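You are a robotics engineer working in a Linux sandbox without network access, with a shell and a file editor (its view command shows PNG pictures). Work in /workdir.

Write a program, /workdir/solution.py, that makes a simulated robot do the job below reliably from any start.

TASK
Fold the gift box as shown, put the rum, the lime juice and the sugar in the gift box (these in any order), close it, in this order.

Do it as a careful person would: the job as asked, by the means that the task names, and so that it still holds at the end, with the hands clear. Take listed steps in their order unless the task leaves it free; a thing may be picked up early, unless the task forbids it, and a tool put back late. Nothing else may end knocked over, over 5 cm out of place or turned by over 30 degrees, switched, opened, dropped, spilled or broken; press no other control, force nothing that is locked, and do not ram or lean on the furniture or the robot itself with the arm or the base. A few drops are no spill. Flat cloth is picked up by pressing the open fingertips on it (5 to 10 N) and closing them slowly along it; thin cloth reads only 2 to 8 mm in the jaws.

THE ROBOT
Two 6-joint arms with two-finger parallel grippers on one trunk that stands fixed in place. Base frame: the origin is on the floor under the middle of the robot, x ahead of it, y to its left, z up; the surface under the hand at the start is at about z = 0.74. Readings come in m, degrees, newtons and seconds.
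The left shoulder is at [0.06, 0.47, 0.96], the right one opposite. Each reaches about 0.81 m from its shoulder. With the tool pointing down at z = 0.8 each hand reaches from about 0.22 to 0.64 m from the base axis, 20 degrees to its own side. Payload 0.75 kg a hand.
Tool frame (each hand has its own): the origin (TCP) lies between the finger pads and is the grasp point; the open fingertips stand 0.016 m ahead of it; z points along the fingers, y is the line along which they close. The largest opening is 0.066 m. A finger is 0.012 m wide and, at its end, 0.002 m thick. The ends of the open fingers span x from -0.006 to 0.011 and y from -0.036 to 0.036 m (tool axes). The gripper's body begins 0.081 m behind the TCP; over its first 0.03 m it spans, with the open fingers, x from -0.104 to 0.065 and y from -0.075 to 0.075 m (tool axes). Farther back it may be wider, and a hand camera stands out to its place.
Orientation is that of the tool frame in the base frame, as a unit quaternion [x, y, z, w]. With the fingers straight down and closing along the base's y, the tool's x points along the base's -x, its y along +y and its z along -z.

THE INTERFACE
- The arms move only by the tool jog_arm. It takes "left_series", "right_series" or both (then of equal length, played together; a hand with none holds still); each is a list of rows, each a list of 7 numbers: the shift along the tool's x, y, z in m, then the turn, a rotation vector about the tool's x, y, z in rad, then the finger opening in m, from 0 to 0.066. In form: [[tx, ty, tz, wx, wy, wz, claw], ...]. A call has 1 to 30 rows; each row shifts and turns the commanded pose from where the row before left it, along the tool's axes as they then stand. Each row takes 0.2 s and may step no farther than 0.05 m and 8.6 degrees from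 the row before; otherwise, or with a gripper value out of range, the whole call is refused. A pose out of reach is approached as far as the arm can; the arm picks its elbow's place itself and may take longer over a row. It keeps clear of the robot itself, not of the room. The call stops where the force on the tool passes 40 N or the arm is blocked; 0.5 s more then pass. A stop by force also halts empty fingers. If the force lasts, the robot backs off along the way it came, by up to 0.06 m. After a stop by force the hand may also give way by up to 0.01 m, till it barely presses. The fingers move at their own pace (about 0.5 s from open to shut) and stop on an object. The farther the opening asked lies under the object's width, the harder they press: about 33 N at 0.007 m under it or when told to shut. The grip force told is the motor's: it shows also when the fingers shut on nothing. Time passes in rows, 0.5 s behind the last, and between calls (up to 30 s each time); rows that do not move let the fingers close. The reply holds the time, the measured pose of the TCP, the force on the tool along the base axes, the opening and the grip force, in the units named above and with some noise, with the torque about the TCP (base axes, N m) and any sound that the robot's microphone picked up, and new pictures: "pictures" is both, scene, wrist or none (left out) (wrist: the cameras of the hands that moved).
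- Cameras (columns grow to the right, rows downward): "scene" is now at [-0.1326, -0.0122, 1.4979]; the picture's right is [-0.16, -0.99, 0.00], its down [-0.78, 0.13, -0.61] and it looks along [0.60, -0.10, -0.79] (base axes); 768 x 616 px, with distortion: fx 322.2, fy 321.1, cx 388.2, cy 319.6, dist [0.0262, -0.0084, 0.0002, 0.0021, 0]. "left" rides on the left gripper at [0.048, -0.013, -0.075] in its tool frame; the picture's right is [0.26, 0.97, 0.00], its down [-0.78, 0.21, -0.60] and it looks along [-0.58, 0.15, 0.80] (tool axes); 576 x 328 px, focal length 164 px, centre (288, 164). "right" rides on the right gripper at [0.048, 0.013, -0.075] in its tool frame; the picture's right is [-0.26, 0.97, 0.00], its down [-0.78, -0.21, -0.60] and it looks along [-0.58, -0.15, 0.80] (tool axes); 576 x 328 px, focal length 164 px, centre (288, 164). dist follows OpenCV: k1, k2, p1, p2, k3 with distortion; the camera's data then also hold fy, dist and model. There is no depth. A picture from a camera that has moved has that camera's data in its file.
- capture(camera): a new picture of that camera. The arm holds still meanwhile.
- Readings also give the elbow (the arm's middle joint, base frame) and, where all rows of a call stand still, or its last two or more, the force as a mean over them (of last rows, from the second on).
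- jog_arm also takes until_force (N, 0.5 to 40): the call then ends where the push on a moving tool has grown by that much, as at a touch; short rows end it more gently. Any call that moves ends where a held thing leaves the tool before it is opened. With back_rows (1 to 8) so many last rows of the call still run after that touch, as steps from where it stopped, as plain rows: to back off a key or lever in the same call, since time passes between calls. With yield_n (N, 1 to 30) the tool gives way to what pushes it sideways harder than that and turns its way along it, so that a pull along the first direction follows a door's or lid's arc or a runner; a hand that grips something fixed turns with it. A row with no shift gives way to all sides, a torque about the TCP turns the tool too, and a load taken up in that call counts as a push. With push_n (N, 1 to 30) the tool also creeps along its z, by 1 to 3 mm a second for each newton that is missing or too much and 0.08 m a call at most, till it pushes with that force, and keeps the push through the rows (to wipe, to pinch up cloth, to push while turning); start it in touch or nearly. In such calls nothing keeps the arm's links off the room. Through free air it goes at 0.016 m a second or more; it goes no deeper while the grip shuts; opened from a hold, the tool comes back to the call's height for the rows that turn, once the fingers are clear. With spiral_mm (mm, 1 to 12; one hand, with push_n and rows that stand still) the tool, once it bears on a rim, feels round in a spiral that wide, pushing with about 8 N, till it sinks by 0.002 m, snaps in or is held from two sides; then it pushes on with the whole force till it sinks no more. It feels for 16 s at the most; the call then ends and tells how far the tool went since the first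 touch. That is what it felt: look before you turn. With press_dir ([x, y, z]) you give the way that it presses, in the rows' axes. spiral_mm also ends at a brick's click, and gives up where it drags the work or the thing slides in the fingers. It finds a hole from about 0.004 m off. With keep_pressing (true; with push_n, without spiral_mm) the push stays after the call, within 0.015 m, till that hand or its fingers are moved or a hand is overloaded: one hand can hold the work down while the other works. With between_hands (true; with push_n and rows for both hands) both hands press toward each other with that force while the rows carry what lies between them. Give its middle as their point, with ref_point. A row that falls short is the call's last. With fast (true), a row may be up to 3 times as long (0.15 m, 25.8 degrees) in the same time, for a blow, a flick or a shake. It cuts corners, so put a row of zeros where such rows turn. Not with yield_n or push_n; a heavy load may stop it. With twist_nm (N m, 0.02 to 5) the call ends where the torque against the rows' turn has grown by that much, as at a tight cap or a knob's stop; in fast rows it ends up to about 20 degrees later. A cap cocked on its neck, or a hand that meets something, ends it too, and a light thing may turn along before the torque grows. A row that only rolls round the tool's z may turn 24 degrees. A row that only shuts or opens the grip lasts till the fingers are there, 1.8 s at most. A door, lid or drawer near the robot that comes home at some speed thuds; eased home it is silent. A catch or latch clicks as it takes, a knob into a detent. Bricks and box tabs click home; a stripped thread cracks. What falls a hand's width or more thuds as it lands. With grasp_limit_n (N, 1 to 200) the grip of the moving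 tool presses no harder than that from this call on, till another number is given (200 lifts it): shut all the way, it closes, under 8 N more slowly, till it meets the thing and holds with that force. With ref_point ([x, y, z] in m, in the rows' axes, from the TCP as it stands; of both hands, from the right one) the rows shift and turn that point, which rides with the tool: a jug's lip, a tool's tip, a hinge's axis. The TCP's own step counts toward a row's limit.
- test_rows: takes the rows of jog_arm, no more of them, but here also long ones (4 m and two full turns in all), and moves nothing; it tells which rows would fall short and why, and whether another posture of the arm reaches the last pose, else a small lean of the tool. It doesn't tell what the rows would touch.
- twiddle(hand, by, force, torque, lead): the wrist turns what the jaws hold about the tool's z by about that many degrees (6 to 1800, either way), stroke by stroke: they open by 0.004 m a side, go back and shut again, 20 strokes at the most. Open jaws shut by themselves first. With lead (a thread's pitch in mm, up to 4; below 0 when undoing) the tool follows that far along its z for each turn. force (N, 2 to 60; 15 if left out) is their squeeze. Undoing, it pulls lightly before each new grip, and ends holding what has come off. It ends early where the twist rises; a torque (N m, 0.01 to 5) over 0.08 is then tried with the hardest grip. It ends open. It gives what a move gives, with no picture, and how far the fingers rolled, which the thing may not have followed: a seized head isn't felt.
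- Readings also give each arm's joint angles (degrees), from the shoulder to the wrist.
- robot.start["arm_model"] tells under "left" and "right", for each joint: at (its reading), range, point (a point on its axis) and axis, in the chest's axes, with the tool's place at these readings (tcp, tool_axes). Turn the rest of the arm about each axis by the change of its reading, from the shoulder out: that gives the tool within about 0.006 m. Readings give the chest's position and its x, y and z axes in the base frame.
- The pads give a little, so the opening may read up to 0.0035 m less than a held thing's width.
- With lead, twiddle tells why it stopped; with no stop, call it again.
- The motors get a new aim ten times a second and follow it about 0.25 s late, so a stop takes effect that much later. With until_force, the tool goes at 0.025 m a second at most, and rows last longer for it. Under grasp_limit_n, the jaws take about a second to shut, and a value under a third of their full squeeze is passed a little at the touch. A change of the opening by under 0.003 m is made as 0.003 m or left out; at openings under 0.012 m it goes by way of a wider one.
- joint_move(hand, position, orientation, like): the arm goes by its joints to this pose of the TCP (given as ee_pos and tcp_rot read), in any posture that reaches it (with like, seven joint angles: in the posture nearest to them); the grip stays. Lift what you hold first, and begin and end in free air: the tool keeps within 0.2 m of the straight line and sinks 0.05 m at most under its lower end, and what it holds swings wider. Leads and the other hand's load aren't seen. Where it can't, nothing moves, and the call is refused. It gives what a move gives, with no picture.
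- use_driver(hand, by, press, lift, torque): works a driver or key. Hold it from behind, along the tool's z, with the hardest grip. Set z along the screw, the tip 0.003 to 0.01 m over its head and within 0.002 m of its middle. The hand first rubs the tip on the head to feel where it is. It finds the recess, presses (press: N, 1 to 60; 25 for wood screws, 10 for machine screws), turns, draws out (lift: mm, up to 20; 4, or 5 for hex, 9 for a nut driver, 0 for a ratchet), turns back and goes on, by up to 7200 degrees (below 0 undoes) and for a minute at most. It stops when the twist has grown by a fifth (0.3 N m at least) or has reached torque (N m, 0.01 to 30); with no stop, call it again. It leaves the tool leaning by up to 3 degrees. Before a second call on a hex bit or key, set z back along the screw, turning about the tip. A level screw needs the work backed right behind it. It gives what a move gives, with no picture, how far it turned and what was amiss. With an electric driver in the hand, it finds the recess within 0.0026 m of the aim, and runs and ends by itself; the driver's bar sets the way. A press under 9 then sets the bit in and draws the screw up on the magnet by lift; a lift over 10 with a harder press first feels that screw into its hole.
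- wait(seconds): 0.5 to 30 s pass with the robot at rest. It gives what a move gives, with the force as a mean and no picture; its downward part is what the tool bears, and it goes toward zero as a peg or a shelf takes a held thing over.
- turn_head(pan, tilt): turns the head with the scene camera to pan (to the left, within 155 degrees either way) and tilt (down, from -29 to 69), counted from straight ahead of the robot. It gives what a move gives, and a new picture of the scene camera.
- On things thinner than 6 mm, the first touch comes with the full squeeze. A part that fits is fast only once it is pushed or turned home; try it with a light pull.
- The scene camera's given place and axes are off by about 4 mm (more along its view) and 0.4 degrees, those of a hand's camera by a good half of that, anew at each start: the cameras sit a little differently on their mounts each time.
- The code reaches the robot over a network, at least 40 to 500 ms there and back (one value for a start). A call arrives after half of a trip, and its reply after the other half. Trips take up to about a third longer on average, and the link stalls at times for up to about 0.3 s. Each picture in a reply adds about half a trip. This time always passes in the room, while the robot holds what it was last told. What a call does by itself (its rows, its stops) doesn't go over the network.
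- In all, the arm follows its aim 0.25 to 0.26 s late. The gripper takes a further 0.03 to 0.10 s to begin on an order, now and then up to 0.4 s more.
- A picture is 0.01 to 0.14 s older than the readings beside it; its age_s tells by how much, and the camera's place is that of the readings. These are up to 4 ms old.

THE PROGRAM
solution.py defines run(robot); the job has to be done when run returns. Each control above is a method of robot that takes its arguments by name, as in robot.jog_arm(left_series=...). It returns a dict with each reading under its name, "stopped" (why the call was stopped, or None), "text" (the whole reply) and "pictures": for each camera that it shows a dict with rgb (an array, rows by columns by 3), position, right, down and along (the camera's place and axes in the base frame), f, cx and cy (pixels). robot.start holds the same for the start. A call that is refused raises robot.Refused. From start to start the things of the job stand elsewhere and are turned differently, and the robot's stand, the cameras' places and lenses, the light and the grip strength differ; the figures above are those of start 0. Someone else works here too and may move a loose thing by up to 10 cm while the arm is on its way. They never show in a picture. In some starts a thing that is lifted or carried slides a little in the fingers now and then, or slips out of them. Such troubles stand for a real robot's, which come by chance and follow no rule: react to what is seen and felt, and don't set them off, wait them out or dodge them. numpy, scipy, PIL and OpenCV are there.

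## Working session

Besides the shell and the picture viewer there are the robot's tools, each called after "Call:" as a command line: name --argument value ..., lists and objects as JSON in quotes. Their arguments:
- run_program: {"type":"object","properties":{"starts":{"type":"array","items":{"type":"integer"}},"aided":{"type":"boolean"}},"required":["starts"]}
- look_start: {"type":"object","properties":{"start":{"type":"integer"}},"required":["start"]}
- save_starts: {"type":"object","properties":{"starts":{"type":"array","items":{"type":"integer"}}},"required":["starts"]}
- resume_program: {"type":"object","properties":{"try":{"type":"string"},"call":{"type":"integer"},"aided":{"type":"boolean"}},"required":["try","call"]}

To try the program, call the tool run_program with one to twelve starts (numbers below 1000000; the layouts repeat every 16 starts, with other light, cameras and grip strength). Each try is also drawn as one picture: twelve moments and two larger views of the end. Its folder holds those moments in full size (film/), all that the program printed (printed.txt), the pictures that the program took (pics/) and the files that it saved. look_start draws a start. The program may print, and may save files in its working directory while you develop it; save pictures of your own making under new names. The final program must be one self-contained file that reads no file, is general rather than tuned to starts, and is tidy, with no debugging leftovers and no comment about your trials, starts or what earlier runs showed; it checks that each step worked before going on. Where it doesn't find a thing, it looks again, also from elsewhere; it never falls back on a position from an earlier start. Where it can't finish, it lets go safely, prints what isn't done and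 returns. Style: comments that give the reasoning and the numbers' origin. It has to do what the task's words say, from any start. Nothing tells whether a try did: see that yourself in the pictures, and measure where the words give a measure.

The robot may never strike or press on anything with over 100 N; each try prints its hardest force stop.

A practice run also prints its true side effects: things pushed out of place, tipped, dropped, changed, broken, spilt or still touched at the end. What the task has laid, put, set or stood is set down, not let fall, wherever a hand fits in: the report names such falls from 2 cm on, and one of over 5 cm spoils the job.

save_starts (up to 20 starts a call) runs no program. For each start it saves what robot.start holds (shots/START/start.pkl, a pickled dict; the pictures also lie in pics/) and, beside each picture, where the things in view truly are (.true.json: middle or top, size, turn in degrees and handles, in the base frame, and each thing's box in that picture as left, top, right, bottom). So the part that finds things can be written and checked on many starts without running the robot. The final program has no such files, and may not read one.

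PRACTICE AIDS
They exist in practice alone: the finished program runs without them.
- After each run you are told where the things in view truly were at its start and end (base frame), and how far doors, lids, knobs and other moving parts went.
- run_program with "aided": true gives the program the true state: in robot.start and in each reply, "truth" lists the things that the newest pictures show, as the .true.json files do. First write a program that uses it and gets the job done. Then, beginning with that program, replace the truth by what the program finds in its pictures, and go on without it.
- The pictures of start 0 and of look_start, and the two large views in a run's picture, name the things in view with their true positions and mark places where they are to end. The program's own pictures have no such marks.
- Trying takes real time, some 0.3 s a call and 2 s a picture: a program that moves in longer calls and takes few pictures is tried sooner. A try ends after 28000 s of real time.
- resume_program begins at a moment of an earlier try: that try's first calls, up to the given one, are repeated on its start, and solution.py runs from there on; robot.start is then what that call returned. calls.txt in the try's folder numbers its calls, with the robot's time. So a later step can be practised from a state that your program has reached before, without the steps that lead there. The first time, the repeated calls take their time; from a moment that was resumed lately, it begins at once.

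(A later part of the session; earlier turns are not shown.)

Call:
run_program --starts '[9,0,5,2]' --aided true

```text
start 9: the program ran to its end; ended at 451 s after 242 calls; force stops 2, the hardest at 54 N; side effects: none; picture: runs/078_start9/film.png
truly, at the start (base frame, m): gift box middle [0.406, 0.096, 0.741], turned 180.0 degrees; rum middle [0.667, 0.404, 0.751], turned 123.0 degrees; gift box inside top [0.405, 0.094, 0.743], turned 180.0 degrees; lime juice middle [0.609, -0.444, 0.75], turned 69.0 degrees; sugar middle [0.325, -0.393, 0.751], turned -136.0 degrees; gift box front wall middle [0.406, 0.219, 0.741], turned to -0.0 degrees (shut 90.0, open 0.0); gift box wall top middle [0.407, 0.249, 0.741], turned to -0.0 degrees (shut 90.0, open 0.0); gift box right front ear middle [0.288, 0.219, 0.741], turned to -0.0 degrees (shut 90.0, open 0.0); gift box inner wall middle [0.407, 0.278, 0.741], turned to -0.0 degrees (shut 90.0, open 0.0); gift box right side middle [0.287, 0.097, 0.741], turned to 0.0 degrees (shut 90.0, open 0.0); gift box left front ear middle [0.524, 0.217, 0.741], turned to -0.0 degrees (shut 90.0, open 0.0); gift box right lid wing middle [0.296, -0.148, 0.741], turned to 0.0 degrees (shut 90.0, open 0.0); gift box left side middle [0.524, 0.095, 0.741], turned to 0.0 degrees (shut 90.0, open 0.0); gift box lid middle [0.404, -0.145, 0.741], turned to 0.0 degrees (shut 90.0, open 0.0); gift box right back ear middle [0.287, -0.026, 0.741], turned to 0.0 degrees (shut 90.0, open 0.0); gift box back wall middle [0.405, -0.027, 0.741], turned to -0.0 degrees (shut 90.0, open 0.0)
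truly, at the end (base frame, m): gift box middle [0.394, 0.067, 0.742], turned 180.0 degrees; rum middle [0.667, 0.404, 0.751], turned 123.0 degrees; gift box inside top [0.394, 0.066, 0.743], turned 180.0 degrees; lime juice middle [0.609, -0.444, 0.75], turned 69.0 degrees; sugar middle [0.315, -0.456, 0.751], turned -135.0 degrees; gift box lid flap middle [0.394, -0.287, 0.742], turned to 0.4 degrees (shut 90.0, open 0.0); gift box inner wall middle [0.395, 0.25, 0.742], turned to 0.1 degrees (shut 90.0, open 0.0); gift box wall top middle [0.395, 0.221, 0.742], turned to 0.4 degrees (shut 90.0, open 0.0); gift box right front ear middle [0.277, 0.188, 0.752], turned to 22.0 degrees (shut 90.0, open 0.0); gift box front wall middle [0.395, 0.191, 0.742], turned to 0.1 degrees (shut 90.0, open 0.0); gift box right lid wing middle [0.286, -0.177, 0.742], turned to 0.2 degrees (shut 90.0, open 0.0); gift box lid middle [0.394, -0.174, 0.741], turned to 0.0 degrees (shut 90.0, open 0.0); gift box left front ear middle [0.513, 0.19, 0.742], turned to 0.8 degrees (shut 90.0, open 0.0); gift box left lid wing middle [0.502, -0.178, 0.742], turned to 0.2 degrees (shut 90.0, open 0.0); gift box right side middle [0.276, 0.068, 0.742], turned to -0.0 degrees (shut 90.0, open 0.0); gift box right back ear middle [0.276, -0.055, 0.742], turned to 0.9 degrees (shut 90.0, open 0.0)
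truly, parts that move: gift box front wall turns from 90 (shut) to 0 (open) degrees: -0 at the start, -0.3 to 0.1 on the way, 0.1 at the end; gift box wall top turns from 90 (shut) to 0 (open) degrees: -0 at the start, -0 to 0.4 on the way, 0.4 at the end; gift box right front ear turns from 90 (shut) to 0 (open) degrees: -0 at the start, -13.4 to 52.9 on the way, 22 at the end; gift box inner wall turns from 90 (shut) to 0 (open) degrees: -0 at the start, -0 to 0.1 on the way, 0.1 at the end; gift box right side turns from 90 (shut) to 0 (open) degrees: 0 at the start, -1.7 to 0.5 on the way, -0 at the end; gift box left front ear turns from 90 (shut) to 0 (open) degrees: -0 at the start, -0 to 1.2 on the way, 0.8 at the end; gift box right lid wing turns from 90 (shut) to 0 (open) degrees: 0 at the start, 0 to 0.2 on the way, 0.2 at the end; gift box left side turns from 90 (shut) to 0 (open) degrees: 0 at the start, 0 to 1.3 on the way, 0.9 at the end
fold the near side: stopped in row 1 (left hand): the force on the tool passed its limit at 54 N (the readings
fold the near side: the ear lies flat
fold the near side: the ear lies flat
fold the near side: the fingers slid over the ear
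fold the near side: stopped in row 1 (left hand): the force on the tool passed its limit at 41 N (the readings
GAVE UP 3 fold the near side

start 0: the program ran to its end; ended at 1254 s after 613 calls; force stops 1, the hardest at 51 N; side effects: none; picture: runs/078_start0/film.png
truly, at the start (base frame, m): gift box middle [0.375, -0.069, 0.741], turned -167.0 degrees; rum middle [0.313, 0.324, 0.751], turned 140.0 degrees; gift box inside top [0.375, -0.071, 0.743], turned -167.0 degrees; lime juice middle [0.274, -0.44, 0.75], turned -178.0 degrees; sugar middle [0.512, -0.509, 0.751], turned -35.0 degrees; gift box front wall middle [0.347, 0.051, 0.741], turned to -0.0 degrees (shut 90.0, open 0.0); gift box wall top middle [0.34, 0.08, 0.741], turned to -0.0 degrees (shut 90.0, open 0.0); gift box inner wall middle [0.334, 0.108, 0.741], turned to -0.0 degrees (shut 90.0, open 0.0); gift box left front ear middle [0.462, 0.076, 0.741], turned to -0.0 degrees (shut 90.0, open 0.0); gift box right front ear middle [0.232, 0.023, 0.741], turned to -0.0 degrees (shut 90.0, open 0.0); gift box lid flap middle [0.454, -0.415, 0.741], turned to 0.0 degrees (shut 90.0, open 0.0); gift box left side middle [0.49, -0.043, 0.741], turned to 0.0 degrees (shut 90.0, open 0.0); gift box right side middle [0.259, -0.096, 0.741], turned to 0.0 degrees (shut 90.0, open 0.0); gift box right lid wing middle [0.324, -0.332, 0.741], turned to 0.0 degrees (shut 90.0, open 0.0); gift box lid middle [0.429, -0.305, 0.741], turned to 0.0 degrees (shut 90.0, open 0.0); gift box back wall middle [0.402, -0.19, 0.741], turned to -0.0 degrees (shut 90.0, open 0.0)
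truly, at the end (base frame, m): gift box middle [0.359, 0.074, 0.742], turned 179.0 degrees; rum middle [0.321, 0.439, 0.751], turned 139.0 degrees; gift box inside top [0.359, 0.072, 0.743], turned 179.0 degrees; lime juice middle [0.321, -0.515, 0.75], turned -179.0 degrees; sugar middle [0.512, -0.509, 0.751], turned -35.0 degrees; gift box lid flap middle [0.353, -0.281, 0.742], turned to 0.2 degrees (shut 90.0, open 0.0); gift box inner wall middle [0.362, 0.256, 0.742], turned to -0.1 degrees (shut 90.0, open 0.0); gift box wall top middle [0.361, 0.227, 0.742], turned to 0.5 degrees (shut 90.0, open 0.0); gift box right front ear middle [0.256, 0.198, 0.765], turned to 10.4 degrees (shut 90.0, open 0.0); gift box front wall middle [0.361, 0.197, 0.742], turned to -0.0 degrees (shut 90.0, open 0.0); gift box lid middle [0.355, -0.167, 0.741], turned to -0.0 degrees (shut 90.0, open 0.0); gift box right lid wing middle [0.247, -0.169, 0.742], turned to 0.4 degrees (shut 90.0, open 0.0); gift box left front ear middle [0.479, 0.192, 0.752], turned to 21.5 degrees (shut 90.0, open 0.0); gift box left lid wing middle [0.463, -0.173, 0.742], turned to 0.2 degrees (shut 90.0, open 0.0); gift box right side middle [0.25, 0.076, 0.762], turned to 50.2 degrees (shut 90.0, open 0.0); gift box right back ear middle [0.249, -0.047, 0.762], turned to 1.0 degrees (shut 90.0, open 0.0)
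truly, parts that move: gift box front wall turns from 90 (shut) to 0 (open) degrees: -0 at the start, -0.1 to 0.4 on the way, -0 at the end; gift box wall top turns from 90 (shut) to 0 (open) degrees: -0 at the start, -0.1 to 0.6 on the way, 0.5 at the end; gift box inner wall turns from 90 (shut) to 0 (open) degrees: -0 at the start, -0.4 to -0 on the way, -0.1 at the end; gift box left front ear turns from 90 (shut) to 0 (open) degrees: -0 at the start, -0 to 49.7 on the way, 21.5 at the end; gift box right front ear turns from 90 (shut) to 0 (open) degrees: -0 at the start, -12.6 to 78.8 on the way, 10.4 at the end; gift box lid flap turns from 90 (shut) to 0 (open) degrees: 0 at the start, 0 to 0.5 on the way, 0.2 at the end; gift box left side turns from 90 (shut) to 0 (open) degrees: 0 at the start, 0 to 12.1 on the way, 0.5 at the end; gift box right side turns from 90 (shut) to 0 (open) degrees: 0 at the start, -1.2 to 92.8 on the way, 50.2 at the end
fold the near side: stopped in row 1 (left hand): the force on the tool passed its limit at 51 N (the readings
fold the near side: the ear lies flat
fold the near side: the side lies flat
fold the far side: the left hand can't reach [0.5 0.2 0.8]
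fold the far side: the ear lies flat
fold the far side: the side doesn't stand
fold the far side: the side doesn't stand
tuck the front ears: the fingers missed the ear
tuck the front ears: the fingers missed the ear
tuck the front ears: the fingers missed the ear
tuck the front ears: the fingers missed the ear
tuck the front ears: the fingers missed the ear
GAVE UP 5 tuck the front ears

start 5: the program ran to its end; ended at 768 s after 387 calls; force stops 1, the hardest at 51 N; side effects: none; picture: runs/078_start5/film.png
truly, at the start (base frame, m): gift box middle [0.308, 0.027, 0.741], turned 162.0 degrees; rum middle [0.582, 0.317, 0.751], turned -109.0 degrees; gift box inside top [0.308, 0.026, 0.743], turned 162.0 degrees; lime juice middle [0.564, -0.332, 0.75], turned -9.0 degrees; sugar middle [0.34, -0.358, 0.751], turned -97.0 degrees; gift box front wall middle [0.347, 0.144, 0.741], turned to -0.0 degrees (shut 90.0, open 0.0); gift box left lid wing middle [0.333, -0.239, 0.741], turned to 0.0 degrees (shut 90.0, open 0.0); gift box wall top middle [0.357, 0.172, 0.741], turned to -0.0 degrees (shut 90.0, open 0.0); gift box inner wall middle [0.366, 0.2, 0.741], turned to -0.0 degrees (shut 90.0, open 0.0); gift box right front ear middle [0.235, 0.181, 0.741], turned to -0.0 degrees (shut 90.0, open 0.0); gift box left front ear middle [0.459, 0.106, 0.741], turned to -0.0 degrees (shut 90.0, open 0.0); gift box left back ear middle [0.382, -0.126, 0.741], turned to 0.0 degrees (shut 90.0, open 0.0); gift box lid middle [0.232, -0.202, 0.741], turned to 0.0 degrees (shut 90.0, open 0.0); gift box right side middle [0.196, 0.064, 0.741], turned to 0.0 degrees (shut 90.0, open 0.0); gift box left side middle [0.42, -0.01, 0.741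], turned to 0.0 degrees (shut 90.0, open 0.0); gift box lid flap middle [0.196, -0.309, 0.741], turned to 0.0 degrees (shut 90.0, open 0.0)
truly, at the end (base frame, m): gift box middle [0.395, 0.067, 0.742], turned 178.0 degrees; rum middle [0.533, 0.431, 0.751], turned -107.0 degrees; gift box inside top [0.395, 0.065, 0.743], turned 178.0 degrees; lime juice middle [0.523, -0.487, 0.75], turned -8.0 degrees; sugar middle [0.349, -0.465, 0.751], turned -127.0 degrees; gift box lid flap middle [0.381, -0.288, 0.742], turned to 0.3 degrees (shut 90.0, open 0.0); gift box inner wall middle [0.402, 0.249, 0.742], turned to -0.1 degrees (shut 90.0, open 0.0); gift box wall top middle [0.401, 0.22, 0.742], turned to 0.4 degrees (shut 90.0, open 0.0); gift box right front ear middle [0.282, 0.194, 0.744], turned to 3.5 degrees (shut 90.0, open 0.0); gift box front wall middle [0.4, 0.19, 0.742], turned to -0.0 degrees (shut 90.0, open 0.0); gift box right lid wing middle [0.278, -0.174, 0.742], turned to 0.7 degrees (shut 90.0, open 0.0); gift box lid middle [0.386, -0.174, 0.742], turned to -0.0 degrees (shut 90.0, open 0.0); gift box left front ear middle [0.518, 0.184, 0.742], turned to 0.0 degrees (shut 90.0, open 0.0); gift box left lid wing middle [0.493, -0.182, 0.742], turned to 0.3 degrees (shut 90.0, open 0.0); gift box right side middle [0.277, 0.071, 0.742], turned to 1.6 degrees (shut 90.0, open 0.0); gift box back wall middle [0.39, -0.057, 0.742], turned to 0.0 degrees (shut 90.0, open 0.0)
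truly, parts that move: gift box front wall turns from 90 (shut) to 0 (open) degrees: -0 at the start, -0.1 to 0.7 on the way, -0 at the end; gift box left lid wing turns from 90 (shut) to 0 (open) degrees: 0 at the start, 0 to 0.3 on the way, 0.3 at the end; gift box wall top turns from 90 (shut) to 0 (open) degrees: -0 at the start, -0 to 0.5 on the way, 0.4 at the end; gift box inner wall turns from 90 (shut) to 0 (open) degrees: -0 at the start, -0.1 to -0 on the way, -0.1 at the end; gift box right front ear turns from 90 (shut) to 0 (open) degrees: -0 at the start, -9.7 to 78.8 on the way, 3.5 at the end; gift box left front ear turns from 90 (shut) to 0 (open) degrees: -0 at the start, -0 to 0.1 on the way, 0 at the end; gift box left back ear turns from 90 (shut) to 0 (open) degrees: 0 at the start, 0 to 4.2 on the way, 1.2 at the end; gift box lid turns from 90 (shut) to 0 (open) degrees: 0 at the start, -0.3 to 0.2 on the way, -0 at the end
fold the near side: the side lies flat
fold the near side: the side lies flat
fold the near side: the side doesn't stand
fold the near side: stopped in row 1 (left hand): the force on the tool passed its limit at 51 N (the readings
fold the near side: the ear lies flat
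GAVE UP 3 fold the near side

start 2: the program ran to its end; ended at 794 s after 390 calls; force stops 0; side effects: none; picture: runs/078_start2/film.png
truly, at the start (base frame, m): gift box middle [0.467, 0.046, 0.741], turned -170.0 degrees; rum middle [0.461, 0.421, 0.751], turned 130.0 degrees; gift box inside top [0.467, 0.044, 0.743], turned -170.0 degrees; lime juice middle [0.501, -0.428, 0.75], turned -160.0 degrees; sugar middle [0.352, -0.358, 0.751], turned 93.0 degrees; gift box right front ear middle [0.329, 0.146, 0.741], turned to -0.0 degrees (shut 90.0, open 0.0); gift box right lid wing middle [0.403, -0.214, 0.741], turned to 0.0 degrees (shut 90.0, open 0.0); gift box right side middle [0.351, 0.025, 0.741], turned to 0.0 degrees (shut 90.0, open 0.0); gift box right back ear middle [0.372, -0.096, 0.741], turned to 0.0 degrees (shut 90.0, open 0.0); gift box lid middle [0.509, -0.192, 0.741], turned to 0.0 degrees (shut 90.0, open 0.0); gift box front wall middle [0.446, 0.167, 0.741], turned to -0.0 degrees (shut 90.0, open 0.0); gift box wall top middle [0.44, 0.196, 0.741], turned to -0.0 degrees (shut 90.0, open 0.0); gift box inner wall middle [0.435, 0.225, 0.741], turned to -0.0 degrees (shut 90.0, open 0.0); gift box lid flap middle [0.528, -0.304, 0.741], turned to 0.0 degrees (shut 90.0, open 0.0); gift box back wall middle [0.488, -0.076, 0.741], turned to -0.0 degrees (shut 90.0, open 0.0); gift box left lid wing middle [0.616, -0.177, 0.741], turned to 0.0 degrees (shut 90.0, open 0.0)
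truly, at the end (base frame, m): gift box middle [0.427, 0.072, 0.742], turned 177.0 degrees; rum middle [0.456, 0.439, 0.751], turned 130.0 degrees; gift box inside top [0.427, 0.07, 0.743], turned 177.0 degrees; lime juice middle [0.501, -0.479, 0.75], turned -161.0 degrees; sugar middle [0.349, -0.44, 0.751], turned 92.0 degrees; gift box lid flap middle [0.41, -0.283, 0.742], turned to 0.2 degrees (shut 90.0, open 0.0); gift box inner wall middle [0.435, 0.254, 0.742], turned to -0.0 degrees (shut 90.0, open 0.0); gift box right front ear middle [0.317, 0.192, 0.765], turned to 42.5 degrees (shut 90.0, open 0.0); gift box wall top middle [0.434, 0.225, 0.742], turned to 0.4 degrees (shut 90.0, open 0.0); gift box front wall middle [0.433, 0.195, 0.742], turned to -0.1 degrees (shut 90.0, open 0.0); gift box right lid wing middle [0.307, -0.168, 0.742], turned to 0.2 degrees (shut 90.0, open 0.0); gift box lid middle [0.415, -0.169, 0.741], turned to 0.0 degrees (shut 90.0, open 0.0); gift box left lid wing middle [0.523, -0.178, 0.742], turned to 0.3 degrees (shut 90.0, open 0.0); gift box left front ear middle [0.55, 0.188, 0.742], turned to 0.0 degrees (shut 90.0, open 0.0); gift box right side middle [0.309, 0.077, 0.745], turned to 8.4 degrees (shut 90.0, open 0.0); gift box right back ear middle [0.303, -0.045, 0.746], turned to 1.1 degrees (shut 90.0, open 0.0)
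truly, parts that move: gift box right front ear turns from 90 (shut) to 0 (open) degrees: -0 at the start, -0 to 81 on the way, 42.5 at the end; gift box right lid wing turns from 90 (shut) to 0 (open) degrees: 0 at the start, 0 to 0.2 on the way, 0.2 at the end; gift box right side turns from 90 (shut) to 0 (open) degrees: 0 at the start, -0.1 to 23.1 on the way, 8.4 at the end; gift box right back ear turns from 90 (shut) to 0 (open) degrees: 0 at the start, 0 to 2.3 on the way, 1.1 at the end; gift box lid turns from 90 (shut) to 0 (open) degrees: 0 at the start, -0.1 to 0.1 on the way, 0 at the end; gift box front wall turns from 90 (shut) to 0 (open) degrees: -0 at the start, -0.1 to -0 on the way, -0.1 at the end; gift box wall top turns from 90 (shut) to 0 (open) degrees: -0 at the start, -0 to 0.5 on the way, 0.4 at the end; gift box inner wall turns from 90 (shut) to 0 (open) degrees: -0 at the start, -0 to -0 on the way, -0 at the end
fold the near side: the side lies flat
fold the near side: the side lies flat
fold the near side: the blank doesn't slide to its place
fold the near side: the side lies flat
fold the near side: the blank doesn't slide to its place
GAVE UP 3 fold the near side
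```

```bash
cd /workdir; for s in 9 2; do echo "#### $s"; sed -n '/== 3/,$p' runs/078_start$s/log.txt | cut -c1-190 | head -48; done
```

```text
#### 9
== 3 fold the near side
      look #73 scene 343 351 1.0 True err [5.6 2.1] -0.1 | box(396 79 742 y0 t0) | est/true 
      look #87 scene 343 351 0.4 True err [5.  2.4] -0.2 | box(393 74 742 y0 t0) | est/true 
   after slide  #88 t163 
      look #95 left 102 119 0.9 True err [3.  1.5] -0.8 | box(393 75 741 y0 t0) | est/true 
      width left 63.8
      STOP 107 stopped in row 1 (left hand): the force on the tool passed its limit at 54 N (the readings
!! fold the near side: stopped in row 1 (left hand): the force on the tool passed its limit at 54 N (the readings are from after the stop); the commanded pose is now the measured one
   FAILED #108 t201 nFE-6 fBE2 nBE2 BW2 box(394 75 744 y-1 t2)
   FAILED left #109 t201 
   FAILED right #110 t201 
      look #119 scene 327 349 0.7 True err [4.8 2. ] 0.2 | nFE1 box(420 85 742 y-1 t0) | est/true nFE 14/1
      look #133 scene 337 350 0.7 True err [5.1 2.5] 0.4 | BW-1 box(395 73 742 y0 t0) | est/true nFE 11/1
   after slide  #134 t249 
      look #141 left 77 95 0.7 True err [3.6 1.7] 0.2 | box(395 74 741 y0 t0) | est/true 
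!! fold the near side: the ear lies flat
   FAILED #142 t266 
   FAILED left #143 t266 
   FAILED right #144 t266 
      look #152 scene 342 351 0.4 True err [4.9 2.8] 0.4 | BW1 box(394 70 742 y0 t0) | est/true 
   after slide  #153 t285 
      look #160 left 104 118 0.8 True err [3.  0.7] -0.1 | box(395 72 741 y0 t0) | est/true 
      width left 59.4
   after pinch_ear -1 #174 t327 nFE19 box(395 71 741 y0 t0)
      look #178 left 77 95 1.0 True err [2.6 4.2] -0.3 |  | est/true nFE 6/19
!! fold the near side: the ear lies flat
   FAILED #179 t334 
   FAILED left #180 t334 
   FAILED right #181 t334 
      look #189 scene 334 350 0.3 True err [4.9 3. ] 0.3 | box(394 68 742 y0 t0) | est/true nFE 7/19
   after slide  #190 t353 
      look #197 left 94 116 0.8 True err [2.3 2. ] -0.3 | box(395 69 741 y0 t0) | est/true nFE 8/19
      width left 52.4
!! fold the near side: the fingers slid over the ear
   FAILED #204 t381 nFE0
   FAILED left #205 t381 
   FAILED right #206 t381 
      look #215 scene 342 350 0.4 True err [4.5 3. ] 0.2 | nFE8 BW-1 box(394 67 742 y0 t0) | est/true 
   after slide  #216 t400 
      look #223 left 102 118 0.8 True err [2.7 2.1] -0.3 | box(394 68 741 y0 t0) | est/true 
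      width left 61.6
      STOP 231 stopped in row 1 (left hand): the force on the tool passed its limit at 41 N (the readings
!! fold the near side: stopped in row 1 (left hand): the force on the tool passed its limit at 41 N (the readings are from after the stop); the commanded pose is now the measured one
   FAILED #232 t434 nFE22
   FAILED left #233 t434 
   FAILED right #234 t434 box(394 69 741 y0 t0)
   end #242 t450 box(394 67 742 y0 t0)
!! GAVE UP 3 fold the near side
#### 2
== 3 fold the near side
      look #113 scene 303 306 1.0 True err [ 3.4 -0.7] -0.1 | box(425 72 742 y2 t0) | est/true 
   after slide  #114 t219 
      look #121 left 15 118 0.5 False err [ 3.4 -0.7] -0.1 | box(425 72 741 y2 t0) | est/true 
      look #122 scene 236 260 0.3 True err [ 3.7 -0.3] -0.1 |  | est/true 
      width left 64.5
   after pinch_ear -1 0 #134 t261 nFE20 box(425 72 741 y1 t0)
      look #138 left 25 84 0.8 False err [ 3.7 -0.2] 0.9 |  | est/true 
      look #139 scene 219 276 0.2 True err [ 3.4 -1. ] 0.9 |  | est/true 
   after sweep left 52 66 13 0 #146 t286 nFE43 box(436 70 741 y-3 t0)
      look #149 left 17 91 0.7 False err [-7.6  0.7] 4.9 |  | est/true nFE 25/43 nS 24/1
      look #150 scene 255 278 4.7 True err [ 1.3 -0.5] 0.4 |  | est/true 
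!! fold the near side: the side lies flat
   FAILED #151 t289 
   FAILED left #152 t289 
   FAILED right #153 t289 
      look #161 scene 337 345 0.6 True err [ 2.4 -0.7] 0.1 | box(434 68 742 y-3 t0) | est/true 
      look #175 scene 313 323 1.3 True err [ 3.4 -0.7] 0.9 | box(428 70 742 y-3 t0) | est/true 
      look #189 scene 313 325 1.3 True err [ 3.5 -0.6] 1.0 | box(428 68 742 y-3 t0) | est/true 
      look #203 scene 297 305 0.9 True err [ 3.2 -1.1] 0.6 | box(426 72 742 y-2 t0) | est/true 
   after slide  #204 t405 
      look #211 left 32 90 1.6 False err [ 2.2 -2.1] 0.6 | box(427 73 741 y-2 t0) | est/true 
      look #212 scene 222 266 0.6 True err [ 3.  -0.8] 0.7 |  | est/true 
   after sweep left 52 66 13 0 #219 t440 nS7 box(436 71 741 y-6 t0)
      look #222 left 20 93 1.8 False err [-6.1  0.5] 4.7 |  | est/true nFE 25/43 nS 24/7
      look #223 scene 240 254 4.4 True err [ 1.6 -0.2] 0.5 |  | est/true 
!! fold the near side: the side lies flat
   FAILED #224 t443 
   FAILED left #225 t443 
   FAILED right #226 t443 
      look #234 scene 304 311 0.4 True err [ 2.8 -0.8] 0.2 | box(433 68 742 y-6 t0) | est/true 
      look #248 scene 295 303 1.7 True err [ 3.1 -0.6] 0.3 | box(428 71 742 y-4 t0) | est/true 
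      look #262 scene 295 303 1.5 True err [ 2.4 -0.5] 0.7 |  | est/true 
      look #276 scene 297 305 1.5 True err [ 3.2 -0.5] -0.0 | box(427 70 742 y-3 t0) | est/true 
      look #290 scene 290 299 1.2 True err [ 2.8 -0.8] 0.6 | box(426 71 742 y-3 t0) | est/true 
!! fold the near side: the blank doesn't slide to its place
   FAILED #291 t592 
      look #297 scene 291 300 0.2 True err [ 2.8 -0.8] 0.6 |  | est/true 
   after slide  #298 t600 
      look #305 left 29 85 1.2 False err [ 1.9 -1.9] 0.6 | box(427 72 741 y-3 t0) | est/true 
      look #306 scene 232 270 0.5 True err [ 2.7 -0.5] 0.7 |  | est/true 
   after sweep left 52 66 13 0 #313 t635 nS9 box(434 71 741 y-6 t0)
      look #316 left 24 92 1.4 False err [-4.3 -0.1] 3.7 |  | est/true nFE 25/43 nS 24/9
      look #317 scene 240 255 3.8 True err [ 2.3 -0.8] 0.4 |  | est/true 
!! fold the near side: the side lies flat
   FAILED #318 t638 
   FAILED left #319 t638 
   FAILED right #320 t638 
```

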